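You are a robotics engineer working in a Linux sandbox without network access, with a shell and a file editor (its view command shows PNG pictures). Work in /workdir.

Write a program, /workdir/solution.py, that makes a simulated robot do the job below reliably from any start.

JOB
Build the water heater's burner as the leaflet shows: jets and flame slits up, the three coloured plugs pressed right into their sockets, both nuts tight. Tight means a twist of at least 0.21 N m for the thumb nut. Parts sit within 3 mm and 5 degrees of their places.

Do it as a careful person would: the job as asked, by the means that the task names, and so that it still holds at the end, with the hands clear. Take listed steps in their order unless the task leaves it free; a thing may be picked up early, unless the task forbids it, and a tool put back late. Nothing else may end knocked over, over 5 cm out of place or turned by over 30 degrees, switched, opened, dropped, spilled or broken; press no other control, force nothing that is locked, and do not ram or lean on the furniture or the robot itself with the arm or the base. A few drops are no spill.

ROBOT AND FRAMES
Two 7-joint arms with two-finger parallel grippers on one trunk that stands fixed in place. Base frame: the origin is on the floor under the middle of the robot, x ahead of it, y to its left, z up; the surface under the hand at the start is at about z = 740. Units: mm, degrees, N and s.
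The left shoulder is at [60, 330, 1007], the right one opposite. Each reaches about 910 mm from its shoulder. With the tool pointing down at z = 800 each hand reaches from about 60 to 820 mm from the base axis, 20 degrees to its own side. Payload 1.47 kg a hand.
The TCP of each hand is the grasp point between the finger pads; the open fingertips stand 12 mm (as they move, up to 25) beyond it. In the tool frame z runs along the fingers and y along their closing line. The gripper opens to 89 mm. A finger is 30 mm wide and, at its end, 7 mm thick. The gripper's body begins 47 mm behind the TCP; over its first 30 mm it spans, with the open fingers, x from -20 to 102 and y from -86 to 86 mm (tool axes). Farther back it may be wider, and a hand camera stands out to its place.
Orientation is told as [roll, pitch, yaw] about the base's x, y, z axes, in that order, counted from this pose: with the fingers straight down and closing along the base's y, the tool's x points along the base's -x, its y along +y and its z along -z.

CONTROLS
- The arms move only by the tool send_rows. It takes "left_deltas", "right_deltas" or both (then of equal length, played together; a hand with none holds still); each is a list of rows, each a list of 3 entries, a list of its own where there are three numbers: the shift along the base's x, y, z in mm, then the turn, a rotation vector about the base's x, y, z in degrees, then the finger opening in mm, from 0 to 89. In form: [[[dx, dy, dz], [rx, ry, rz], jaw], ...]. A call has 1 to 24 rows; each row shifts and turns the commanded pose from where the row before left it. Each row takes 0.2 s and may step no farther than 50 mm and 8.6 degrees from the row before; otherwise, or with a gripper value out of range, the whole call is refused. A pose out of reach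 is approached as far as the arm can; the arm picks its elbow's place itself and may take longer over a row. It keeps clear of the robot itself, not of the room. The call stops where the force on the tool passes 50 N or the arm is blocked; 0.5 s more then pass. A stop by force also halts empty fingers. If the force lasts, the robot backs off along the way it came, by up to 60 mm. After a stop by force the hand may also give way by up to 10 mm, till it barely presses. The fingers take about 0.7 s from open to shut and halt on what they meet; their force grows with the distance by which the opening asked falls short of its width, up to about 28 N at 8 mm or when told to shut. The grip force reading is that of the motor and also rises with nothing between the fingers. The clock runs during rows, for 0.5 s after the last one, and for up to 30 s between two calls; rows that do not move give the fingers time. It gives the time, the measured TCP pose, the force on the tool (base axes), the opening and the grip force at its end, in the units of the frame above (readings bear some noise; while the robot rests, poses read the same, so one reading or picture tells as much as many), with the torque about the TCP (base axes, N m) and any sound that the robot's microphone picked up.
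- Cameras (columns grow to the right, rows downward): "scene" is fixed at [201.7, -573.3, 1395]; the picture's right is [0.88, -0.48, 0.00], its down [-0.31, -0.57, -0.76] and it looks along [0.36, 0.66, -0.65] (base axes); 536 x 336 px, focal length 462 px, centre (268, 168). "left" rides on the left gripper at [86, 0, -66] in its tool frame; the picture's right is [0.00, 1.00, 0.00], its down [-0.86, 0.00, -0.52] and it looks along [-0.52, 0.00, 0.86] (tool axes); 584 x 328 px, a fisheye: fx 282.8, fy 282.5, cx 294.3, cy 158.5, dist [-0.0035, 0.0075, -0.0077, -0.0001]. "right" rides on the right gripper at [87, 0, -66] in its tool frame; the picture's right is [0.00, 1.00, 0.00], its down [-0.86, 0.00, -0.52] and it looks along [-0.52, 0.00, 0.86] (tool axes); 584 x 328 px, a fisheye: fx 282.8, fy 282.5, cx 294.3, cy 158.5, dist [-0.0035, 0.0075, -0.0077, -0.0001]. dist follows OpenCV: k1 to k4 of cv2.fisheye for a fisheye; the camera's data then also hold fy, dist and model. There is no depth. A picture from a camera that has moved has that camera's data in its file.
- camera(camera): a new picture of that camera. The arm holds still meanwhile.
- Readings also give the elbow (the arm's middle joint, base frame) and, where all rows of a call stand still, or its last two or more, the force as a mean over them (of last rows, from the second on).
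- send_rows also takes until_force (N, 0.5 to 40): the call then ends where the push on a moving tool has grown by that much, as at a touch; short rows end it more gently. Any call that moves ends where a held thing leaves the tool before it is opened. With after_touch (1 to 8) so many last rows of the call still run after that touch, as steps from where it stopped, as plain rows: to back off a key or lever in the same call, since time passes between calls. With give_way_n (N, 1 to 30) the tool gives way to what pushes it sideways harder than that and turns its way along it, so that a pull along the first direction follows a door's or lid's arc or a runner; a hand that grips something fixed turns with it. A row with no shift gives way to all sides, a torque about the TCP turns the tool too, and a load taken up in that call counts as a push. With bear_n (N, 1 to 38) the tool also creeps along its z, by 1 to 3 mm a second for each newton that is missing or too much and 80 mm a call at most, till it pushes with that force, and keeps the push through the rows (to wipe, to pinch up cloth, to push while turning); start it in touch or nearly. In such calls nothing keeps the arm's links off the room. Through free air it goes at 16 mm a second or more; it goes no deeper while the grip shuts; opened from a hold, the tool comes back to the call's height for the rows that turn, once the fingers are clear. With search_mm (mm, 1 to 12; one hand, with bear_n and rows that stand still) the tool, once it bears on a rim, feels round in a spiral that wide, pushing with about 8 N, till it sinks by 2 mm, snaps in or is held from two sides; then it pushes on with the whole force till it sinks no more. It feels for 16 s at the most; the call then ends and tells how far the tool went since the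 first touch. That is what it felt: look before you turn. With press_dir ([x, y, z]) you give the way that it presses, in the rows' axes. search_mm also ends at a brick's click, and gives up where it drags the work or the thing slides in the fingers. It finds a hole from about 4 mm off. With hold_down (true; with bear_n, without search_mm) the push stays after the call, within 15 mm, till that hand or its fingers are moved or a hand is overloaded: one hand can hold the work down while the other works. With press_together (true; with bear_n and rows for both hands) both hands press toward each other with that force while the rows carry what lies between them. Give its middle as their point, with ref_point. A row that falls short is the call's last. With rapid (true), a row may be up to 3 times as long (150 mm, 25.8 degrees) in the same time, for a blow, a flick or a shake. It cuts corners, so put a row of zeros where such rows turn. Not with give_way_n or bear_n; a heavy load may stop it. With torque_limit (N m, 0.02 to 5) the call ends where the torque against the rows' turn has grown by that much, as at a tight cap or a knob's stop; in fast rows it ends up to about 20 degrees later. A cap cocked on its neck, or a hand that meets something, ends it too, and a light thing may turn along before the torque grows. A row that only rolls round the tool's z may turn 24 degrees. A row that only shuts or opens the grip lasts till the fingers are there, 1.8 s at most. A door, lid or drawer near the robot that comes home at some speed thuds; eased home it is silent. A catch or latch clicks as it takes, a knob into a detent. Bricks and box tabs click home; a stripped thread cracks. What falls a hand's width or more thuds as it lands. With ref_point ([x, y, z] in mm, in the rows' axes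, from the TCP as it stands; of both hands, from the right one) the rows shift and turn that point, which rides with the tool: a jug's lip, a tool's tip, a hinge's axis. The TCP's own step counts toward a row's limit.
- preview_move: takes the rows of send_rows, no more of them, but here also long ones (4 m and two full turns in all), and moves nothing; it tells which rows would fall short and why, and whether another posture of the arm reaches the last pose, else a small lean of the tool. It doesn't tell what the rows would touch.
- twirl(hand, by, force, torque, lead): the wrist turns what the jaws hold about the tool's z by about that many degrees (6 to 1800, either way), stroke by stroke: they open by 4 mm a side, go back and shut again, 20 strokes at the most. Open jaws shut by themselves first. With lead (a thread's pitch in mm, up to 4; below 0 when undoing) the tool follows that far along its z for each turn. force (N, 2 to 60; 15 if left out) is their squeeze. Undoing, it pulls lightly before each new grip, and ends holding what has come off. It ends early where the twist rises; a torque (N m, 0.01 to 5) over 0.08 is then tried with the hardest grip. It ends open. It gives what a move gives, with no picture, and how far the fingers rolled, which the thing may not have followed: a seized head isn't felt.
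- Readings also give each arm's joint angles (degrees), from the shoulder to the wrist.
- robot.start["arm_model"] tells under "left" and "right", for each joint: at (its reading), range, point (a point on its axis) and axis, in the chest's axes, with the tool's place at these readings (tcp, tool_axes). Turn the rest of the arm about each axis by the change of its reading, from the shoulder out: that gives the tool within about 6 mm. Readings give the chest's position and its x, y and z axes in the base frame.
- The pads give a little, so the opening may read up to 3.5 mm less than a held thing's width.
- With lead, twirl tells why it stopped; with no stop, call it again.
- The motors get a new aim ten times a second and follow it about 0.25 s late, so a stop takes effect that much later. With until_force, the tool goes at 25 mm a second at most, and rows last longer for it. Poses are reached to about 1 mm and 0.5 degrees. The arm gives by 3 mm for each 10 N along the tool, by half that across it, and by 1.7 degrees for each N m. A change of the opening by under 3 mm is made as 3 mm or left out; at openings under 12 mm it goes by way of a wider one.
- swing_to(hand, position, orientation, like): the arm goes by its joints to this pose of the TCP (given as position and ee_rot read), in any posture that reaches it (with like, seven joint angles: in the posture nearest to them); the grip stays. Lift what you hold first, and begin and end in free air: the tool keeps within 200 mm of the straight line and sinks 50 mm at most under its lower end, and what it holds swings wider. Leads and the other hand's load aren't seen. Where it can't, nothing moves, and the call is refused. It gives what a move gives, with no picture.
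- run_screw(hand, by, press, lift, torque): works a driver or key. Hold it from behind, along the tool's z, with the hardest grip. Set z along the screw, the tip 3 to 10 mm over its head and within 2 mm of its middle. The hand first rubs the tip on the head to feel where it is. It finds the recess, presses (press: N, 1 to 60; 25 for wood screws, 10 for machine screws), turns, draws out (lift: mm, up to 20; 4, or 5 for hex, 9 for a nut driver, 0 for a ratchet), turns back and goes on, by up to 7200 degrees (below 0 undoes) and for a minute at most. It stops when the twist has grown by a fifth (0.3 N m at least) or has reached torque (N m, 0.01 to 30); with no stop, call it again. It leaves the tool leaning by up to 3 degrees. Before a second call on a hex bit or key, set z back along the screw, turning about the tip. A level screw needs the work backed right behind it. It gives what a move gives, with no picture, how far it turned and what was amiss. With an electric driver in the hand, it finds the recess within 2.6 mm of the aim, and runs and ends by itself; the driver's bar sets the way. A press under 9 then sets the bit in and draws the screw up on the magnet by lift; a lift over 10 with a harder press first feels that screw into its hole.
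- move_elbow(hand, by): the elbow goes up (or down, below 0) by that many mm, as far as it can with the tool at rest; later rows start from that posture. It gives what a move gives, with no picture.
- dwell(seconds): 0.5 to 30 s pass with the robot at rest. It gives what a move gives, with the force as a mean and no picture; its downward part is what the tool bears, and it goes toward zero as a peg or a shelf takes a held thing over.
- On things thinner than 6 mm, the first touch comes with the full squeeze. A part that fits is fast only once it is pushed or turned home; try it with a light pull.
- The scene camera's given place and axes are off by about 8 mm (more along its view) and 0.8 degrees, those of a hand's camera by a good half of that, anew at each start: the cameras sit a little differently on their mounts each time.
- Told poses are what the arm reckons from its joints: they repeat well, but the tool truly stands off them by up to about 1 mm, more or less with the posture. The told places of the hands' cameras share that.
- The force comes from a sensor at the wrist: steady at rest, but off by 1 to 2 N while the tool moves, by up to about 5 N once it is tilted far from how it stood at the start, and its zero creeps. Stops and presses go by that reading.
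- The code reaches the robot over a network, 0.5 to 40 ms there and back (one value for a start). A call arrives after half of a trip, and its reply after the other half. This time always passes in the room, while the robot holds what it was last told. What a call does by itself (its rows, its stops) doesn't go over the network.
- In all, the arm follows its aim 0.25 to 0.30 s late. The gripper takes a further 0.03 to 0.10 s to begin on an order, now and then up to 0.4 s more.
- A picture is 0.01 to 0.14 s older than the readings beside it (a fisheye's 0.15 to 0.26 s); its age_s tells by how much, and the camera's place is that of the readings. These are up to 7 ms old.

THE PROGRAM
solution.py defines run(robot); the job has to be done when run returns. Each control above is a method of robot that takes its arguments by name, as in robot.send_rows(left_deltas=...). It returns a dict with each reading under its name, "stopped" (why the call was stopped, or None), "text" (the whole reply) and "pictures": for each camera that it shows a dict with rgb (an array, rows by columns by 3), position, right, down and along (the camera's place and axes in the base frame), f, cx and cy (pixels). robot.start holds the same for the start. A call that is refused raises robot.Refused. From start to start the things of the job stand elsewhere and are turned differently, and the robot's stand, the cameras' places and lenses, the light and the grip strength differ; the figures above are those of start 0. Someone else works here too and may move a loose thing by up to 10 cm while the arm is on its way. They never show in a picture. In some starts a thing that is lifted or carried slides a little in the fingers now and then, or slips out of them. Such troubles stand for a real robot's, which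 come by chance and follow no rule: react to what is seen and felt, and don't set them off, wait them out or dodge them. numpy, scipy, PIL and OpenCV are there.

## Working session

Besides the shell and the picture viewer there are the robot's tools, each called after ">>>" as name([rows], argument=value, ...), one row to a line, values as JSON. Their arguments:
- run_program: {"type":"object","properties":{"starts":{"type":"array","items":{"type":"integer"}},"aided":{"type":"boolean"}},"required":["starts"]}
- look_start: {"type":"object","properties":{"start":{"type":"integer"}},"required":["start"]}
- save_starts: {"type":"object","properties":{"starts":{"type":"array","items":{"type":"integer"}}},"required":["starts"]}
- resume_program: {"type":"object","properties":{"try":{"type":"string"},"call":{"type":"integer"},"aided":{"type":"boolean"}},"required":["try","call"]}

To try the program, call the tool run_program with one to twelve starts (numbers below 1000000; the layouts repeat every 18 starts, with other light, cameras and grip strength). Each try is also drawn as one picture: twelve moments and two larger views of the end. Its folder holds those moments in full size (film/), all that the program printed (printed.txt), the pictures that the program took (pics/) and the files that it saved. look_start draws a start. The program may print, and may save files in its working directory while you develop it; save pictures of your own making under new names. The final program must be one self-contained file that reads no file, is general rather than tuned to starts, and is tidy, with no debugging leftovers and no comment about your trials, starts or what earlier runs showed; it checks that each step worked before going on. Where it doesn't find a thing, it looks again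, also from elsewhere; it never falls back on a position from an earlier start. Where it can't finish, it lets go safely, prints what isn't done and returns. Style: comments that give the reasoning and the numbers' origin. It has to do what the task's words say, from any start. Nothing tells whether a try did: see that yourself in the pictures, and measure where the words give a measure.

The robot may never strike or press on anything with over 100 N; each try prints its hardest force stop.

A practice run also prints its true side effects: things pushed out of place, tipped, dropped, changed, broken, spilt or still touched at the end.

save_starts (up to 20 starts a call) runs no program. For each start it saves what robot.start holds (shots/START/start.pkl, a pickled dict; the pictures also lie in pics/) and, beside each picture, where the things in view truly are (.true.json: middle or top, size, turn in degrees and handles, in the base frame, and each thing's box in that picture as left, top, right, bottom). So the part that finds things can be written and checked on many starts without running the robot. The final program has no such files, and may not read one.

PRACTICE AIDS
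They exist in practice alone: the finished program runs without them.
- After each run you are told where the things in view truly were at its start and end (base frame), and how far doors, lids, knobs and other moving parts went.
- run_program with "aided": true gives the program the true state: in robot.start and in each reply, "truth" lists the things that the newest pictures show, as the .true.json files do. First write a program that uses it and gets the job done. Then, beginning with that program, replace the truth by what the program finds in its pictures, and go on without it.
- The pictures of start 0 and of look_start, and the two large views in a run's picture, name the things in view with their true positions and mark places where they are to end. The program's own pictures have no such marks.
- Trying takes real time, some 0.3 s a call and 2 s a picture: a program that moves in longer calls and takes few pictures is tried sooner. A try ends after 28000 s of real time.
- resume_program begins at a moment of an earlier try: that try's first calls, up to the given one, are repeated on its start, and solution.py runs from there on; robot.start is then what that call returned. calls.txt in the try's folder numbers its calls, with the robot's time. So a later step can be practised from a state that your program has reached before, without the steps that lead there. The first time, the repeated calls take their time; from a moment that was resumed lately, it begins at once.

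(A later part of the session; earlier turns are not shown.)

```bash
cd /workdir && ls -la . src dev && wc -l src/*.py && cat dev/build.py && cat src/a_geom.py src/b_parts.py
```

```text
.:
total 56
drwxr-xr-x  8 agent agent  4096 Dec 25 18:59 .
drwxr-xr-x 22 root  root   4096 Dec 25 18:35 ..
drwxr-xr-x  2 agent agent  4096 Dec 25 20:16 dev
drwxr-xr-x  2 agent agent  4096 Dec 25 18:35 pics
drwxr-xr-x 30 agent agent  4096 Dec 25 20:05 runs
drwxr-xr-x 20 agent agent  4096 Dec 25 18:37 shots
-rw-r--r--  1 agent agent 24369 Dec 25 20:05 solution.py
drwxr-xr-x  2 agent agent  4096 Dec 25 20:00 src
drwxr-xr-x  3 agent agent  4096 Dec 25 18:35 start0

dev:
total 1056
drwxr-xr-x 2 agent agent  4096 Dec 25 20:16 .
drwxr-xr-x 8 agent agent  4096 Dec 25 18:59 ..
-rw-r--r-- 1 agent agent   371 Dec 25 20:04 build.py
-rw-r--r-- 1 agent agent  8989 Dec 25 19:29 cal.pkl
-rw-r--r-- 1 agent agent  2202 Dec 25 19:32 col.py
-rw-r--r-- 1 agent agent  2074 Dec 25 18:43 kin.py
-rw-r--r-- 1 agent agent   427 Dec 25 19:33 leaf.py
-rw-r--r-- 1 agent agent  1066 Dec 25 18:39 lib0.py
-rw-r--r-- 1 agent agent  3155 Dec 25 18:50 lib1.py
-rw-r--r-- 1 agent agent   522 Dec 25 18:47 logm.py
-rw-r--r-- 1 agent agent 52164 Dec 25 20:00 map0.pkl
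-rw-r--r-- 1 agent agent 51268 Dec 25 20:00 map1.pkl
-rw-r--r-- 1 agent agent 51268 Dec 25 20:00 map10.pkl
-rw-r--r-- 1 agent agent 50148 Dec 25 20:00 map11.pkl
-rw-r--r-- 1 agent agent 52612 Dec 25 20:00 map12.pkl
-rw-r--r-- 1 agent agent 51492 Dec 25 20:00 map13.pkl
-rw-r--r-- 1 agent agent 50820 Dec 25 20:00 map14.pkl
-rw-r--r-- 1 agent agent 52836 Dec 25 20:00 map15.pkl
-rw-r--r-- 1 agent agent 50372 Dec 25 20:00 map16.pkl
-rw-r--r-- 1 agent agent 50372 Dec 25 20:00 map17.pkl
-rw-r--r-- 1 agent agent 51492 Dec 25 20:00 map2.pkl
-rw-r--r-- 1 agent agent 51940 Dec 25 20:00 map3.pkl
-rw-r--r-- 1 agent agent 52650 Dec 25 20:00 map4.pkl
-rw-r--r-- 1 agent agent 53322 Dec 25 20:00 map5.pkl
-rw-r--r-- 1 agent agent 52836 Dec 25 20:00 map6.pkl
-rw-r--r-- 1 agent agent 52612 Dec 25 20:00 map7.pkl
-rw-r--r-- 1 agent agent 51268 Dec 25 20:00 map8.pkl
-rw-r--r-- 1 agent agent 53770 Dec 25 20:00 map9.pkl
-rw-r--r-- 1 agent agent  2888 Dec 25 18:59 meas.py
-rw-r--r-- 1 agent agent   549 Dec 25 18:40 mont.py
-rw-r--r-- 1 agent agent 16239 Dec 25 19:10 survey_sol.py
-rw-r--r-- 1 agent agent  4625 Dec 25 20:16 sv.py
-rw-r--r-- 1 agent agent   747 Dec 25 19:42 t_find.py
-rw-r--r-- 1 agent agent   685 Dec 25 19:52 t_map.py
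-rw-r--r-- 1 agent agent   694 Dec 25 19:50 t_map2.py
-rw-r--r-- 1 agent agent  2023 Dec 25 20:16 t_plan.py
-rw-r--r-- 1 agent agent  1032 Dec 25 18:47 v0.py
-rw-r--r-- 1 agent agent  1099 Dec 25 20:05 v_hand.py
-rw-r--r-- 1 agent agent   352 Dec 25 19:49 v_map.py
-rw-r--r-- 1 agent agent   766 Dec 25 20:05 x_hand.py

src:
total 76
drwxr-xr-x 2 agent agent  4096 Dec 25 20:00 .
drwxr-xr-x 8 agent agent  4096 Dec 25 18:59 ..
-rw-r--r-- 1 agent agent  5512 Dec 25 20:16 a_geom.py
-rw-r--r-- 1 agent agent  4157 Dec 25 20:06 b_parts.py
-rw-r--r-- 1 agent agent  9498 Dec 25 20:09 c_view.py
-rw-r--r-- 1 agent agent  8509 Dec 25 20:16 d_find.py
-rw-r--r-- 1 agent agent  3865 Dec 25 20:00 e_map.py
-rw-r--r-- 1 agent agent  5059 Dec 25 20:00 f_arm.py
-rw-r--r-- 1 agent agent 13012 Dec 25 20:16 g_plan.py
  137 src/a_geom.py
   67 src/b_parts.py
  182 src/c_view.py
  157 src/d_find.py
   69 src/e_map.py
  104 src/f_arm.py
  223 src/g_plan.py
  939 total
import glob,sys
# build.py [extra.py ...] : src modules (+ dev extras) -> solution.py
args=sys.argv[1:];mods=None
if args and args[0].startswith('-'): mods=args.pop(0)[1:]
s=''.join(open(f).read() for f in sorted(glob.glob('/workdir/src/*.py')) if not mods or f.split('/')[-1][0] in mods)
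for a in args: s+='\n\n'+open(a).read()
open('/workdir/solution.py','w').write(s)
import itertools

import cv2
import numpy as np
from scipy.ndimage import map_coordinates
from scipy.optimize import approx_fprime, least_squares
from scipy.spatial import ConvexHull
from scipy.spatial.transform import Rotation
from scipy.stats import qmc

# ---------------------------------------------------------------------------------------------
# Poses. A pose is a 4 x 4 matrix; lengths are in mm, angles in degrees.
# ---------------------------------------------------------------------------------------------

TABLE = 740.0  # height of the work top, from the task
DOWN = np.diag([-1.0, 1.0, -1.0, 1.0])  # the tool at zero roll, pitch and yaw


def turn(axis, angle):
    """The pose (or stack of poses) of a turn about x, y or z (0, 1, 2)."""
    angle = np.radians(angle)
    i, j = (axis + 1) % 3, (axis + 2) % 3
    pose = np.tile(np.eye(4), np.shape(angle) + (1, 1))
    pose[..., i, i] = pose[..., j, j] = np.cos(angle)
    pose[..., j, i], pose[..., i, j] = np.sin(angle), -np.sin(angle)
    return pose


def shift(x=0.0, y=0.0, z=0.0):
    pose = np.eye(4)
    pose[:3, 3] = x, y, z
    return pose


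def nudge(six):
    """The pose of a shift and a rotation vector."""
    pose = shift(*six[:3])
    pose[:3, :3] = Rotation.from_rotvec(six[3:], degrees=True).as_matrix()
    return pose


def rotvec(pose):
    return Rotation.from_matrix(pose[:3, :3]).as_rotvec(degrees=True)


def inv(pose):
    return np.linalg.inv(pose)


def apply(pose, points):
    return np.asarray(points, float) @ pose[:3, :3].T + pose[:3, 3]


def norm(vectors):
    return np.linalg.norm(vectors, axis=-1)


def heading(vector):
    return np.degrees(np.arctan2(vector[1], vector[0]))


def gap(a, b):
    """Distance and angle between two poses."""
    return norm(a[:3, 3] - b[:3, 3]), norm(rotvec(inv(a) @ b))


# ---------------------------------------------------------------------------------------------
# Shapes: unions of convex solids, with sample points along their edges.
# ---------------------------------------------------------------------------------------------


def box(xs, ys, zs):
    return np.array(list(itertools.product(xs, ys, zs)), float)


def circle(x, y, z, radius, sides=20):
    a = np.arange(sides) * 2 * np.pi / sides
    return np.c_[x + radius * np.cos(a), y + radius * np.sin(a), np.full(sides, z)]


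def rod(x, y, z0, z1, r0, r1=None):
    """An upright cylinder or cone."""
    return np.r_[circle(x, y, z0, r0), circle(x, y, z1, r1 or r0)]


class Shape:
    """Solids are corner lists; marks are closed outlines on faces that look up (holes)."""

    def __init__(self, solids, marks=(), step=3.0):
        self.solids = solids
        planes, edges = [], []
        for index, corners in enumerate(solids):
            hull = ConvexHull(corners)
            planes.append(np.unique(hull.equations.round(5) + 0.0, axis=0))
            for face, others in enumerate(hull.neighbors):
                for k, other in enumerate(others):
                    n1, n2 = hull.equations[[face, other], :3]
                    if face < other and n1 @ n2 < 0.999:
                        a, b = corners[np.delete(hull.simplices[face], k)]
                        edges.append((a, b, n1, n2, n1 @ n2 < 0.8, index))
        up = np.array([0.0, 0.0, 1.0])
        for outline in marks:
            edges += [(a, b, up, up, True, -1) for a, b in zip(outline, np.roll(outline, 1, 0))]
        self.planes = np.concatenate(planes)
        self.first = np.cumsum([0] + [len(p) for p in planes[:-1]])
        rows = []
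        for a, b, n1, n2, sharp, index in edges:
            count = max(1, round(norm(b - a) / step))
            rows += [np.r_[a + (b - a) * (i + 0.5) / count, (b - a) / norm(b - a), n1, n2, sharp, index,
                           norm(b - a) / count] for i in range(count)]
        rows = np.array(rows)
        # Where two solids join there is no edge to be seen.
        depth = np.maximum.reduceat(rows[:, :3] @ self.planes[:, :3].T + self.planes[:, 3], self.first, 1)
        rows = rows[((depth < 0.05).sum(1) < 2) | (rows[:, 13] < 0)]
        self.points, self.tangents, self.n1, self.n2 = (rows[:, i:i + 3] for i in (0, 3, 6, 9))
        self.sharp, self.solid, self.lengths = rows[:, 12] > 0, rows[:, 13].astype(int), rows[:, 14]
        self.corners = np.concatenate(solids)
        self.first_corner = np.cumsum([0] + [len(corners) for corners in solids[:-1]])
        normals = self.planes[:, :3].round(1) * np.sign(self.planes[:, :3] @ [0.9, 0.31, 0.1])[:, None]
        self.axes = np.unique(normals + 0.0, axis=0)

    def hides(self, points, eye):
        """Which of the points the shape hides from the eye (all in the shape's own axes)."""
        height = points @ self.planes[:, :3].T + self.planes[:, 3]
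        rate = (eye - points) @ self.planes[:, :3].T + 1e-9
        at = -height / rate
        enter = np.maximum.reduceat(np.where(rate < 0, at, 0), self.first, 1)
        leave = np.minimum.reduceat(np.where(rate > 0, at, 1), self.first, 1)
        return (np.maximum(enter, 0) < np.minimum(leave, 1)).any(1)

    def shown(self, eye):
        """Indices of the edge samples that the eye sees: outlines and sharp creases."""
        one = np.sum((eye - self.points) * self.n1, 1) > 0
        two = np.sum((eye - self.points) * self.n2, 1) > 0
        seen = np.flatnonzero((one != two) | (one & two & self.sharp))
        lifted = self.points[seen] + 0.2 * (self.n1[seen] + self.n2[seen])
        return seen[~self.hides(lifted, eye)]


# ---------------------------------------------------------------------------------------------
# The parts, as measured in close pictures. Each has its origin in the middle of its underside.
# ---------------------------------------------------------------------------------------------

SLOTS = (-75, -45, -15, 15, 45, 75)  # along the frame's x, from the white socket's side
SOCKETS = {"white": (-40, 3.9), "blue": (0, 5.2), "red": (40, 3.6)}  # x and the hole's radius
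SOCKET_Y, SOCKET_TOP = -79.0, 51.8
STUD_X, STUD_TOP, POST_TOP = 112.8, 106.4, 86.7
FLOOR, SLOT_BOTTOM = 3.2, 31.6


def frame_shape():
    solids = [box((-125.1, 125.1), (-58.6, 58.6), (0, FLOOR)), box((-55.6, 55.6), (-94, -58.9), (0, 33.6))]
    cuts = [-97.7] + [x + side * 6.4 for x in SLOTS for side in (-1, 1)] + [97.7]
    for s in (-1, 1):
        wall, comb = (s * 55.6, s * 58.9), (s * 38.4, s * 41.7)
        solids += [np.r_[box((-97.7, 97.7), wall, (FLOOR, 42.9)), box((-97.7, 97.7), (s * 57.2, wall[1]), (48.1,))],
                   box((-97.7, 97.7), comb, (FLOOR, SLOT_BOTTOM)),
                   box((s * 105.4, s * 120.9), (-11.6, 11.6), (FLOOR, POST_TOP)),
                   rod(s * STUD_X, 0, POST_TOP, STUD_TOP, 3),
                   box((s * 95.6, s * 97.5), (-9.5, 9.5), (FLOOR, 15.6))]
        solids += [box((s * 72, s * 97.5), (t * 9.5, t * 11.4), (FLOOR, 15.6)) for t in (-1, 1)]
        for a, b in zip(cuts[::2], cuts[1::2]):  # the combs' teeth, chamfered toward the slots
            tip = a + 2.8 * (a > -97), b - 2.8 * (b < 97)
            solids.append(np.r_[box((a, b), comb, (SLOT_BOTTOM, 46.6)), box(tip, comb, (52.1,))])
    solids += [rod(x, SOCKET_Y, 33.6, SOCKET_TOP, 10.7) for x, _ in SOCKETS.values()]
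    return Shape(solids, [circle(x, SOCKET_Y, SOCKET_TOP, hole, 12) for x, hole in SOCKETS.values()], 4.0)


def plug_shape(pin, tip, point):
    """A plug's origin is where its body meets its pin; z runs toward the long tip."""
    return Shape([rod(0, 0, -15, 0, pin), rod(0, 0, 0, 22, 7.3), rod(0, 0, 22, 45, tip, point)], step=2.0)


FRAME = frame_shape()
MANIFOLD = Shape([box((-95, 95), (-9, 9), (0, 20))] + [rod(x, 0, 20, 26, 3) for x in SLOTS])
BAR = Shape([box((-55, 55), (-6, 6), (0, 55))])
STRAP = Shape([box((-125, 125), (-11, 11), (0, 9))], [circle(s * STUD_X, 0, 9, 3.4, 12) for s in (-1, 1)])
NUT = Shape([rod(0, 0, 0, 14, 14)], [circle(0, 0, 14, 3, 12)])
PLUGS = {"white": plug_shape(3.3, 1.0, 1.0), "blue": plug_shape(4.6, 4.5, 3.5), "red": plug_shape(2.9, 2.8, 2.0)}
# A leaflet is a board that leans back from its foot; a stand fills the space behind it.
BOARD = Shape([np.r_[box((-210.5, 210.5), (0, 2), (1,)), box((-210.5, 210.5), (150, 152), (267,))]], step=8.0)
LEAFLET = Shape([np.r_[BOARD.corners, box((-210.5, 210.5), (195,), (0,))]], step=100.0)


def fingertip(opening):
    """How far the fingers end beyond the TCP: they swing on links 55 mm long."""
    return np.sqrt(55 ** 2 - ((opening - 19) / 2) ** 2) - 29.7


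def finger_solids(opening, grow=0.0):
    """In tool axes, for each finger: its pad, its thicker back, its heel, and the knuckle that drives it."""
    tip, half = fingertip(opening), opening / 2
    outlines = ((15, ((half - grow, tip), (half + 7, tip), (half + 7, tip - 45), (half - grow, tip - 45))),
                (15, ((half + 3, tip - 14), (half + 13, tip - 14), (half + 13, tip - 75), (half + 3, tip - 75))),
                (12, ((half + 13, tip - 43), (half + 26, tip - 56), (half + 26, tip - 75), (half + 13, tip - 75))),
                (7, ((half + 26, tip - 56), (51 + 0.78 * half, -37 - 0.72 * half), (52, -90), (half, tip - 75))))
    return [np.array([(x, s * (y + grow * (y > half)), z + grow) for y, z in outline for x in (-wide - grow, wide + grow)])
            for s in (-1, 1) for wide, outline in outlines]


# Straight stretches of the outline that the open fingers show to their own camera, in tool axes.
FINGER_OUTLINE = np.concatenate([np.linspace(a, b, 12) * (1, s, 1) for s in (-1, 1) for a, b in (
    ((12, 55.0, -20), (12, 55.0, -2)), ((12, 48.5, 13.1), (12, 53.0, 13.1)),
    ((10, 45.4, 11.8), (-12, 45.4, 11.8)), ((-16, 45.4, 8), (-16, 45.4, -20)))])
```

```bash
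cd /workdir && cat src/c_view.py src/d_find.py
```

```text
# ---------------------------------------------------------------------------------------------
# Pictures, and fitting shapes to their edges.
# ---------------------------------------------------------------------------------------------


def sample(image, pixels):
    """Bilinear look-up for a 2-D array of pixel places."""
    pixels = pixels.astype(np.float32)
    return cv2.remap(image, pixels[..., 0], pixels[..., 1], cv2.INTER_LINEAR)


class Camera:
    """What is learned of a hand camera, for all its pictures."""

    def __init__(self):
        self.mount = np.zeros(6)  # corrects its told place: a shift and a turn about the TCP, in tool axes
        self.table = np.ones(3)  # the table's colour as it sees it


class View:
    """A picture of a hand camera."""

    def __init__(self, picture, camera, tool, opening):
        self.camera, self.mount, self.tool, self.opening = camera, camera.mount, tool, opening
        self.told = np.eye(4)
        self.told[:3] = np.array([picture[k] for k in ("right", "down", "along", "position")]).T
        self.focal = np.array([picture["f"], picture["fy"]])
        self.centre = np.array([picture["cx"], picture["cy"]])
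        self.dist = np.asarray(picture["dist"], float)
        self.rgb = picture["rgb"]
        self.size = np.array(self.rgb.shape[1::-1])
        # The square root evens out the contrast between the dark frame and the light parts.
        self.tone = cv2.GaussianBlur(np.sqrt(self.rgb.astype(np.float32) / 255), (0, 0), 0.6)
        self.free = self.clear_of_fingers()

    @property
    def pose(self):
        return self.tool @ nudge(self.mount) @ inv(self.tool) @ self.told

    def lens(self, local):
        """Pixels of points given in the camera's axes (OpenCV's fisheye model)."""
        radius = np.hypot(local[..., 0], local[..., 1]) + 1e-9
        angle = np.arctan2(radius, local[..., 2])
        bent = angle * np.polyval(np.r_[self.dist[::-1], 1], np.minimum(angle, 1.3) ** 2)
        return local[..., :2] * (bent / radius)[..., None] * self.focal + self.centre

    def project(self, points):
        return self.lens(apply(inv(self.pose), points))

    def outline(self, solid, pose):
        """The pixel outline of a convex solid; its sides bend in the fisheye, so they are subdivided."""
        between = np.linspace(solid[:, None], solid[None], 5).reshape(-1, 3)
        return cv2.convexHull(self.project(apply(pose, between)).round().astype(np.int32))

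    def clear_of_fingers(self):
        """Mask of the pixels that show the room: inside the lens's image circle and beside the fingers."""
        pixels = np.stack(np.meshgrid(*map(np.arange, self.size)), -1)
        mask = (norm((pixels - self.centre) / self.focal) < 1.0).astype(np.uint8)
        for solid in finger_solids(self.opening, 1.5 if self.mount.any() else 8.0):
            cv2.fillConvexPoly(mask, self.outline(solid, self.tool), 0)
        return cv2.erode(mask, np.ones((5, 5), np.uint8), borderValue=0) > 0

    def covers(self, pixels):
        column, row = np.moveaxis(np.clip(pixels.round(), 0, self.size - 1).astype(int), -1, 0)
        return self.free[row, column]

    def tint(self, rgb):
        """Red over green, blue over green and lightness, as logarithms and relative to the table."""
        red, green, blue = np.moveaxis(np.log((rgb + 2.0) / self.camera.table), -1, 0)
        return np.stack([red - green, blue - green, (red + green + blue) / 3], -1)


class Edges:
    """The edges of a shape that one view should show, and where it really shows them."""

    STEP = 0.025  # a change of tone per pixel that is about three times the cameras' grain

    def __init__(self, view, shape, pose, others, width):
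        eye = view.pose[:3, 3]
        index = shape.shown(apply(inv(pose), eye))
        index = index[view.covers(view.project(apply(pose, shape.points[index])))]
        for other in others:
            back = inv(other.pose)
            index = index[~other.shape.hides(apply(back @ pose, shape.points[index]), apply(back, eye))]
        self.index, points = index, shape.points[index]
        seen = inv(view.pose) @ pose
        local = apply(seen, points)
        self.pixels = view.lens(local)
        rates = np.stack([view.lens(local + 0.1 * axis) - self.pixels for axis in np.eye(3)], -1) / 0.1
        along = np.einsum("nij,nj->ni", rates, shape.tangents[index] @ seen[:3, :3].T)
        # An edge seen from afar or end-on has fewer pixels of its own than it has samples.
        self.weight = np.minimum(norm(along) * shape.lengths[index] / 3, 1.0)
        along /= norm(along)[:, None] + 1e-9
        across = along[:, ::-1] * [1, -1]
        # How each sample moves across its edge as the shape or the camera shifts and turns.
        slope = np.einsum("ni,nij->nj", across, rates)
        own, in_tool = slope @ seen[:3, :3], slope @ (inv(view.pose) @ view.tool)[:3, :3]
        self.by_pose = np.c_[own, np.radians(np.cross(points, own))]
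        self.by_mount = -np.c_[in_tool, np.radians(np.cross(apply(inv(view.tool) @ pose, points), in_tool))]
        self.offset = self.trust = np.zeros(0)
        if len(index):
            self.measure(view, along, across, width)

    def measure(self, view, along, across, width):
        """Offset and trust of the picture's best edge within about `width` pixels of each sample."""
        reach = np.ceil(2.5 * width) + 1
        steps = np.arange(-reach, reach + 0.1, 0.5)
        line = self.pixels[:, None] + steps[:, None] * across[:, None]
        tone = sum(sample(view.tone, line + k * along[:, None]) for k in (-1.2, 0, 1.2)) / 3
        change = norm(tone[:, 2:] - tone[:, :-2])
        left, mid, right, steps = change[:, :-2], change[:, 1:-1], change[:, 2:], steps[2:-2]
        trust = mid ** 2 / (mid ** 2 + self.STEP ** 2) * ((mid >= left) & (mid > right))
        best = np.argmax(trust * np.exp(-0.5 * (steps / width) ** 2), 1)
        at = np.arange(len(best)), best
        fine = 0.25 * (right[at] - left[at]) / (2 * mid[at] - left[at] - right[at] + 1e-9)
        self.offset, self.trust = steps[best] + np.clip(fine, -0.25, 0.25), trust[at]


FLAT = (4, 4, 0, 0, 0, 4)  # the doubt in a first guess of a thing that lies on something level
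FIXED = (0,) * 6


def fit(shape, pose, views, doubt=FLAT, axes=None, others=(), widths=(3, 2, 1.3, 0.9, 0.9), mount_doubt=FIXED):
    """Moves a shape till its edges lie on those of the pictures; returns its pose and the match (0 to 1).

    `doubt` is that of the first guess, along and about `axes` (a pose; the base's axes at the shape if
    left out). `others` may hide it. With `mount_doubt` the views are of one camera, whose
    correction is fitted too, in place."""
    local = inv(pose) @ (shift(*pose[:3, 3]) if axes is None else axes)
    turned, lever = local[:3, :3], np.radians(np.cross(local[:3, 3], local[:3, :3].T).T)
    basis = np.block([[turned, lever], [np.zeros((3, 3)), turned]]) * doubt
    total = np.zeros(12)
    for width in widths:
        edges = [Edges(view, shape, pose, others, width) for view in views]
        slopes = np.concatenate([np.c_[e.by_pose @ basis, e.by_mount * mount_doubt] for e in edges])
        offset, trust, weight = np.concatenate([[e.offset, e.trust, e.weight] for e in edges], 1)
        step = np.zeros(12)
        for _ in range(6):
            pull = weight * trust / (width ** 2 + 4 * (offset - slopes @ step) ** 2)
            step = np.linalg.solve(slopes.T @ (slopes * pull[:, None]) + np.eye(12), slopes.T @ (pull * offset) - total)
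        total += step
        pose = pose @ nudge(basis @ step[:6])
        views[0].mount += step[6:] * mount_doubt
    hits = weight * trust * np.exp(-((offset - slopes @ step) ** 2))
    return pose, hits.sum() / (weight.sum() + 5)


def place_camera(views):
    """Finds a camera's true place on its hand. Only the open fingers are dark in all its pictures."""
    view = views[0]
    light = np.sort([v.tone.mean(2) for v in views], 0)[-3:].mean(0)
    light = cv2.resize(light, None, fx=3, fy=3, interpolation=cv2.INTER_CUBIC)
    back, finger = np.percentile(light[600:, 400:1400], (60, 8))  # the fingers fill a fifth of this patch
    dark = (light < (back + finger) / 2).astype(np.uint8)
    depth = cv2.distanceTransform(dark, cv2.DIST_L2, 5) - cv2.distanceTransform(1 - dark, cv2.DIST_L2, 5)
    outline = apply(view.tool, FINGER_OUTLINE)

    def off_outline(place):
        view.mount[:3] = place
        pixels = np.clip(view.project(outline) * 3 + 1, 0, np.array(depth.shape[::-1]) - 1)
        return map_coordinates(depth, pixels.T[::-1], order=1) / 3

    place = view.mount[:3].copy()
    for scale in (10, 3, 1):
        place = least_squares(off_outline, place, loss="cauchy", f_scale=scale,
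                              jac=lambda at: approx_fprime(at, off_outline, 0.3)).x
    view.mount[:3] = place
    for view in views:
        view.free = view.clear_of_fingers()


def balance_camera(views):
    """Finds the table's colour: the commonest one in the middle of the pictures."""
    colours = np.concatenate([v.rgb[40:-40:6, 100:-100:6][v.free[40:-40:6, 100:-100:6]] for v in views]) + 2.0
    bluish = colours[:, 2] / colours[:, 0]  # the table is bluer than paper, wood and steel
    table = np.median(colours[bluish > np.median(bluish)], 0)
    for _ in range(5):
        ratio = np.log(colours / table)
        table = np.median(colours[(np.ptp(ratio, axis=1) < 0.1) & (abs(ratio[:, 1]) < 0.4)], 0)
    views[0].camera.table = table


# ---------------------------------------------------------------------------------------------
# Finding things: outlines and colours are matched in a plan view, then checked in the pictures.
# ---------------------------------------------------------------------------------------------

# Middle and spread of each colour's tint (see View.tint), measured on the parts.
COLOURS = {"brass": ((0.35, -0.8, -0.2), (0.2, 0.25, 0.8)), "red": ((1.0, -0.13, -0.4), (0.3, 0.2, 0.6)),
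           "blue": ((-0.27, 0.47, -0.4), (0.2, 0.17, 0.5)), "white": ((0.14, -0.1, 0.3), (0.09, 0.08, 0.3)),
           "dark": ((0.11, -0.05, -0.85), (0.1, 0.1, 0.4)), "table": ((0, 0, 0), (0.08, 0.06, 0.7)),
           "steel": ((0.16, -0.11, -0.4), (0.08, 0.06, 0.9)), "wood": ((0.33, -0.41, -0.1), (0.1, 0.12, 0.5)),
           "sky": ((-0.45, 0.38, -0.35), (0.2, 0.15, 0.5))}


def likeness(tint, colour):
    middle, spread = COLOURS[colour]
    return np.exp(-0.5 * np.sum(((tint - middle) / spread) ** 2, -1))


class Kind:
    """A sort of thing. `rests` are the ways it can lie, each a pose over its spot on the table and
    the height of the outline that it shows from above. `paint` gives points of known colour;
    `yaws` is the range of turns in which it looks different."""

    def __init__(self, name, shape, rests, paint, yaws=(0, 180)):
        self.name, self.shape, self.rests, self.paint, self.yaws = name, shape, rests, paint, yaws


def dots(a, b, count=9):
    return np.linspace(a, b, count)


def plug_kind(colour):
    paint = {colour: dots((0, 0, 4), (0, 0, 18)), "brass": dots((0, 0, -12), (0, 0, -4)),
             "table": box((0,), (-10, 10), (-14, -8, 30, 36, 42))}
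    return Kind(colour, PLUGS[colour], [(shift(-15, 0, 7.3) @ turn(1, 90), 7.3)], paint, (0, 360))


LEAFLETS = Kind("leaflet", BOARD, [(shift(), 1)], {
    "white": dots((-205, 4, 6), (205, 4, 6), 40),
    "table": np.r_[dots((-200, -8, 0), (200, -8, 0)), box((-228, -218, 218, 228), (0, 4), (0,))]}, (-105, -75))
FRAMES = Kind("frame", FRAME, [(shift(), 49)], {
    colour: circle(x, SOCKET_Y, SOCKET_TOP, 8, 8) for colour, (x, _) in SOCKETS.items()}, (0, 360))
MANIFOLDS = Kind("manifold", MANIFOLD, [(shift(), 20)], {"brass": dots((-90, 0, 20), (90, 0, 20), 40)})
BARS = Kind("bar", BAR, [(shift(z=8), 63), (shift(), 55)], {"steel": box(range(-50, 51, 5), (-4, 4), (55,))})
STRAPS = Kind("strap", STRAP, [(shift(z=12), 21), (shift(), 9)], {"dark": dots((-105, 0, 9), (105, 0, 9), 40)})
NUTS = Kind("nut", NUT, [(shift(), 14)], {"brass": circle(0, 0, 14, 9)}, (0, 1))
BLOCKS = Kind("block", Shape([box((-58, 58), (-20, 20), (0, 23))]), [(shift(), 23)],
              {"wood": box(range(-50, 51, 10), (-14, 14), (23,))})
HOUSINGS = Kind("housing", Shape([rod(0, 0, 0, 106, 29)]), [(shift(), 106)], {"sky": circle(0, 0, 106, 22)}, (0, 1))
PLUG_KINDS = {colour: plug_kind(colour) for colour in SOCKETS}

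CELL = 2.0  # of a plan view; a pixel covers 1.5 mm from the survey's height
TOP = np.array([[320, -620], [960, 620]])  # the stretch of table that the hands reach


def plan_view(views, height, colours, area):
    """What the views agree on at one height: layers of edge direction and of each colour."""
    grid = np.stack(np.meshgrid(*map(np.arange, *area, (CELL, CELL)), [height], indexing="ij"), -1)[:, :, 0]
    layers = np.zeros(grid.shape[:2] + (2 + len(colours),), np.float32)
    total = np.full(grid.shape[:2], 0.02, np.float32)
    for view in views:
        eye = view.pose[:3, 3]
        reach = (eye[2] - height) * 1.3
        patch = tuple(slice(*np.clip((eye[i] + np.array([-reach, reach]) - area[0][i]) // CELL, 0, None).astype(int))
                      for i in (0, 1))
        if min(grid[patch].shape) < 3:
            continue
        pixels = view.project(grid[patch])
        # Steep views count most: they look past the neighbours.
        weight = view.covers(pixels) * np.exp(-3 * (norm(grid[patch][..., :2] - eye[:2]) / reach) ** 2)
        tone = sample(view.tone, pixels)
        gx, gy = np.gradient(tone, axis=(0, 1))
        xx, yy, xy = np.sum(gx * gx, -1), np.sum(gy * gy, -1), np.sum(gx * gy, -1)
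        tint = view.tint(255 * tone ** 2)
        strength = xx + yy + Edges.STEP ** 2
        layers[patch] += weight[..., None] * np.dstack(
            [(xx - yy) / strength, 2 * xy / strength] + [likeness(tint, colour) for colour in colours])
        total[patch] += weight
    return layers / total[..., None]


def likely_spots(kind, rest, level, views, area, count):
    """The best places of a thing in the plan view, as (score, pose)."""
    radius = norm(apply(rest, kind.shape.corners)[:, :2]).max()
    coarse = 1 if radius < 70 else 2  # big things need less detail
    layers = plan_view(views, TABLE + level, list(kind.paint), area)
    layers = cv2.blur(layers, (2 * coarse - 1,) * 2)[::coarse, ::coarse]
    cell, half = CELL * coarse, int(radius / CELL / coarse) + 2
    index = kind.shape.shown(apply(inv(rest), [0, 0, 5000]))
    index = index[abs(apply(rest, kind.shape.points[index])[:, 2] - level) < 8]
    best = np.full(layers.shape[:2], -1, np.float32)
    yaws = np.zeros_like(best)
    for yaw in np.arange(*kind.yaws, min(np.degrees(1.5 * cell / radius), 10)):
        pose = turn(2, yaw) @ rest
        tx, ty = (kind.shape.tangents[index] @ pose[:2, :3].T).T
        share = kind.shape.lengths[index] / np.sum(kind.shape.lengths[index] * (tx ** 2 + ty ** 2))
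        marks = [(kind.shape.points[index], share * value) for value in (ty ** 2 - tx ** 2, -2 * tx * ty)]
        marks += [(points, 0.7 / len(points) / len(kind.paint)) for points in kind.paint.values()]
        score = 0
        for layer, (points, value) in enumerate(marks):
            kernel = np.zeros((2 * half + 1,) * 2, np.float32)
            np.add.at(kernel, tuple((apply(pose, points)[:, :2] / cell + half).round().astype(int).T), value)
            score = score + cv2.filter2D(layers[..., layer], -1, kernel, borderType=cv2.BORDER_CONSTANT)
        yaws[score > best], best = yaw, np.maximum(best, score)
    peaks = np.argwhere(best == cv2.dilate(best, np.ones((9, 9), np.uint8)))
    peaks = peaks[np.argsort(-best[tuple(peaks.T)])[:count]]
    return [(best[i, j], shift(*(area[0] + cell * np.array([i, j])), TABLE) @ turn(2, yaws[i, j]) @ rest)
            for i, j in peaks]


def nearest(views, pose, count):
    return sorted(views, key=lambda view: norm(view.pose[:3, 3] - pose[:3, 3])
                  + 1000 * ~view.covers(view.project(pose[:3, 3])))[:count]


class Thing:
    def __init__(self, shape, pose, kind=None):
        self.shape, self.pose, self.kind = shape, pose, kind

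    def footprint(self):
        return cv2.convexHull(apply(self.pose, self.shape.corners)[:, :2].astype(np.float32))

    def overlaps(self, other):
        """Whether the two would have to stand in the same place."""
        a, b = self.footprint(), other.footprint()
        return cv2.intersectConvexConvex(a, b)[0] > 0.25 * min(cv2.contourArea(a), cv2.contourArea(b))


def colour_match(kind, pose, views):
    """How well the pictures show all of a thing's colours where they should be (0 to 1)."""
    product = 1.0
    for colour, points in kind.paint.items():
        pixels = [view.project(apply(pose, points)) for view in views]
        alike = [likeness(view.tint(sample(view.rgb, at[None])[0]), colour) * view.covers(at)
                 for view, at in zip(views, pixels)]
        product *= np.percentile(alike, 70, axis=0).mean()  # some views are blocked or dazzled
    return product ** (1 / len(kind.paint))


def find(kind, count, views, known=(), area=TOP):
    """Up to `count` things of a kind that are not among the known ones, the surest first."""
    found = []
    for rest, level in kind.rests:
        tried = []
        for score, pose in likely_spots(kind, rest, level, views, area, 30 * count):
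            if len(tried) < 2 * count + 3 and not any(Thing(kind.shape, pose, kind).overlaps(t) for t in [*known, *found]):
                close = nearest(views, pose, 5)
                pose, match = fit(kind.shape, pose, close, widths=(3, 2, 1.3, 1))
                tried.append(Thing(kind.shape, pose, kind))
                tried[-1].belief = score * match * colour_match(kind, pose, close)
        for thing in sorted(tried, key=lambda t: -t.belief):
            if thing.belief > 0.2 and not any(thing.overlaps(other) for other in found):
                found.append(thing)
        if len(found) >= count:
            break
    return found[:count]
```

```bash
cd /workdir && cat src/e_map.py src/f_arm.py
```

```text
# ---------------------------------------------------------------------------------------------
# Everything else on the table, as boxes to keep clear of.
# ---------------------------------------------------------------------------------------------

GRID, TALLEST = 3.0, 180.0  # the map's cell; apart from the leaflets, nothing is taller than the cruet's handle
COLUMNS = np.stack(np.meshgrid(*map(np.arange, *TOP, (GRID, GRID)), [TABLE], indexing="ij"), -1)[:, :, 0]
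NEEDED = {FRAMES: 1, STRAPS: 1, MANIFOLDS: 1, NUTS: 2, BARS: 6, **dict.fromkeys(PLUG_KINDS.values(), 1)}
# A bar's share of its slotted block, and the strap's rest.
STANDS = {BARS: Shape([box((-40, 40), (-17, 17), (0, 22))]),
          STRAPS: Shape([box((s * 72, s * 88), (-20, 20), (0, 12)) for s in (-1, 1)])}


def backdrop(view, leaflets):
    """Mask of the pixels that show the bare table or a leaflet's paper."""
    red, blue, light = np.moveaxis(view.tint(255 * view.tone ** 2), -1, 0)
    # Grey things are at least 0.15 warmer than the table, the blue filter housings 0.5 colder.
    mask = (red - blue < 0.09) & (red - blue > -0.25) & (abs(red + blue) < 0.15) & (light > -0.8)
    board = np.zeros(mask.shape, np.uint8)
    for leaflet in leaflets:
        face = np.linspace(dots((-208, 0, 1), (208, 0, 1), 30), dots((-208, 150, 265), (208, 150, 265), 30), 30)
        rim = np.r_[face[0], face[:, -1], face[-1, ::-1], face[::-1, 0]]
        if apply(inv(leaflet.pose), view.pose[:3, 3]) @ [0, -267, 150] > 0:  # seen from its front
            cv2.fillPoly(board, [view.project(apply(leaflet.pose, rim)).round().astype(np.int32)], 1)
    return (mask | (board > 0) & (abs(red - blue - 0.2) < 0.15) & (light > -0.4)) & view.free


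def clutter(views, known):
    """Boxes round whatever hides the table and is not a known thing.

    A point is free if two cameras look through it at the backdrop; the rest counts as solid."""
    masks = [backdrop(view, [t for t in known if t.kind is LEAFLETS]) for view in views]

    def solid(points):
        votes = 0
        for view, mask in zip(views, masks):
            column, row = np.clip(view.project(points).round(), 0, view.size - 1).astype(int).T
            votes = votes + mask[row, column]
        return votes < 2

    taken = solid(COLUMNS.reshape(-1, 3) + [0, 0, 3 * GRID]).reshape(COLUMNS.shape[:2]).astype(np.uint8)
    for thing in known:
        rim = ((thing.footprint()[:, 0] - TOP[0]) / GRID).round().astype(np.int32)[:, ::-1].copy()
        cv2.fillConvexPoly(taken, rim, 0)
        cv2.polylines(taken, [rim], True, 0, 7)  # and the shadow at its foot
    cells = np.argwhere(cv2.morphologyEx(taken, cv2.MORPH_OPEN, np.ones((4, 4), np.uint8)))
    points = COLUMNS[tuple(cells.T)]
    heights = np.max([level * solid(points + [0, 0, level]) for level in np.arange(TALLEST, 0, -3 * GRID)], 0)
    tiles = (cells // 15) @ [1000, 1]
    boxes = []
    for tile in np.unique(tiles):
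        low, high = points[tiles == tile].min(0) - GRID, points[tiles == tile].max(0) + GRID
        top = TABLE + np.percentile(heights[tiles == tile], 80) + 3 * GRID
        boxes.append(box((low[0], high[0]), (low[1], high[1]), (TABLE, top)))
    return [Thing(Shape(boxes, step=200.0), shift())] if boxes else []


def take_stock(views):
    """Everything on the table: the parts that were found, and the things to keep clear of."""
    things = find(LEAFLETS, 3, views, area=TOP + [[250, -330], [50, 330]])
    for leaflet in things:
        leaflet.shape = LEAFLET
    for kind, count in [(HOUSINGS, 3), *NEEDED.items(), (BLOCKS, 1)]:
        things += find(kind, count, views, things)
    for thing in list(things):
        if thing.kind in STANDS and thing.pose[2, 3] > TABLE + 4:
            things.append(Thing(STANDS[thing.kind], shift(z=TABLE - thing.pose[2, 3]) @ thing.pose))
    return things + clutter(views, things)


# ---------------------------------------------------------------------------------------------
# The arms.
# ---------------------------------------------------------------------------------------------

# The links at zero joint angles, as robot.start["arm_model"] gives them.
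UPPER, FORE, WRIST = np.array([[52.5, 0, 293], [-77.5, 0, 342.5], [-76, 0, 247]])
OPEN = 89.0


def shoulder(side):
    return np.array([60.0, 330.0 * side, 1007.0])


def posture(tool, side):
    """The easiest posture that reaches a pose, as (strain, last joint's angle, wrist, elbow), or None.

    The last joint's angle is tried in steps; the other six follow from it in closed form."""
    q7 = np.arange(-160, 161, 2.0)
    r6 = (tool @ turn(2, -q7 - 180))[:, :3, :3]
    reach = np.einsum("nji,nj->ni", r6, tool[:3, 3] - r6 @ WRIST - shoulder(side))
    length = norm(reach)
    bend = (length ** 2 - UPPER @ UPPER - FORE @ FORE) / (2 * norm(UPPER) * norm(FORE))
    q4 = np.degrees(np.arccos(np.clip(bend, -1, 1))) + heading(UPPER[::-2]) - heading(FORE[::-2])
    span = turn(1, -q4)[:, :3, :3] @ UPPER + FORE
    sine = -reach[:, 1] / span[:, 0]
    q5 = np.degrees(np.arcsin(np.clip(sine, -1, 1)))
    q6 = np.degrees(np.arctan2(span[:, 0] * np.cos(np.radians(q5)), span[:, 2])
                    - np.arctan2(reach[:, 0], reach[:, 2]))
    q6 = (q6 + 140) % 360 - 140
    r4 = r6 @ (turn(1, -q6) @ turn(2, -q5))[:, :3, :3]
    swivel = np.degrees(np.arcsin(r4[:, 2, 1]))
    # The arm is straight at 649 mm; the wrist is singular at q6 = 0; the last joint ends at 175.
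    good = (length < 642) & (length > 250) & (abs(sine) < 1) & (q6 > 14) & (q6 < 165) & (abs(swivel) < 30)
    if not good.any():
        return None
    comfort = (swivel / 15) ** 2 + (q5 / 80) ** 2
    strain = (comfort + np.maximum(length - 600, 0) / 20 + np.maximum(abs(q7) - 140, 0) / 10
              + np.maximum(30 - q6, 0) / 10)
    best = np.argmin(np.where(good, comfort + length / 20, np.inf))
    wrist = tool[:3, 3] - r6[best] @ WRIST
    return (strain[best], q7[best], wrist, wrist - r4[best] @ FORE) if abs(q7[best]) < 158 else None


def lean_and_yaw(tool):
    """An orientation as a yaw about the vertical, followed by the least lean (a rotation vector)."""
    axis = np.cross([0, 0, -1.0], tool[:3, 2])
    lean = axis / (norm(axis) + 1e-12) * heading([-tool[2, 2], norm(axis)])
    return lean, heading((nudge(np.r_[0, 0, 0, -lean]) @ tool @ DOWN)[:3, 0])


def line(start, goal, side, step=40.0):
    """Poses along a straight line, in steps that fit into rows.

    The last joint cannot pass the yaw at which the camera points to the shoulder, so a wide
    turn goes the way round that avoids it."""
    (lean0, yaw0), (lean1, yaw1) = lean_and_yaw(start), lean_and_yaw(goal)
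    sweep = (yaw1 - yaw0 + 180) % 360 - 180
    if abs(sweep) > 12:
        bearing0, bearing1 = (heading(apply(t, [0, 0, -WRIST[2]]) - shoulder(side)) for t in (start, goal))
        sweep = bearing1 + (yaw1 - bearing1) % 360 - bearing0 - (yaw0 - bearing0) % 360
    way = goal[:3, 3] - start[:3, 3]
    count = max(1, int(np.ceil(max(norm(way) / step, (norm(lean1 - lean0) + abs(sweep)) / 8))))
    return [nudge(np.r_[start[:3, 3] + t * way, lean0 + t * (lean1 - lean0)]) @ turn(2, yaw0 + t * sweep) @ DOWN
            for t in np.arange(1, count + 1) / count]


class Arm:
    def __init__(self, robot, name):
        self.robot, self.name, self.side = robot, name, 1 if name == "left" else -1
        self.camera = Camera()
        self.jaw = OPEN
        self.read(robot.start)

    def read(self, reply):
        self.tool = shift(*reply[self.name + "_position"])
        self.tool[:3, :3] = Rotation.from_euler("xyz", reply[self.name + "_ee_rot"], degrees=True).as_matrix()
        self.tool = self.tool @ DOWN
        self.force = np.array(reply[self.name + "_ft_force"], float)
        self.torque = np.array(reply[self.name + "_ft_torque"], float)
        self.width = reply[self.name + "_grip_width"]
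        self.stopped, self.text = reply["stopped"], reply["text"]

    def follow(self, poses, **options):
        """Sends rows through the poses. They count from the measured pose, so no error adds up."""
        rows = [[(b[:3, 3] - a[:3, 3]).tolist(), rotvec(b @ inv(a)).tolist(), float(self.jaw)]
                for a, b in zip([self.tool] + poses, poses)]
        for first in range(0, len(rows), 24):
            self.read(self.robot.send_rows(**{self.name + "_deltas": rows[first:first + 24]}, **options))
            if self.stopped:
                break
        return not self.stopped

    def go(self, goal, step=40.0, **options):
        return self.follow(line(self.tool, goal, self.side, step), **options)

    def rest(self, rows=2, **options):
        return self.follow([self.tool] * rows, **options)

    def look(self):
        self.rest(1)  # a picture is up to 0.26 s old, so the hand has to be still for that long
        picture = self.robot.camera(camera=self.name)["pictures"][self.name]
        return View(picture, self.camera, self.tool, self.width)
```

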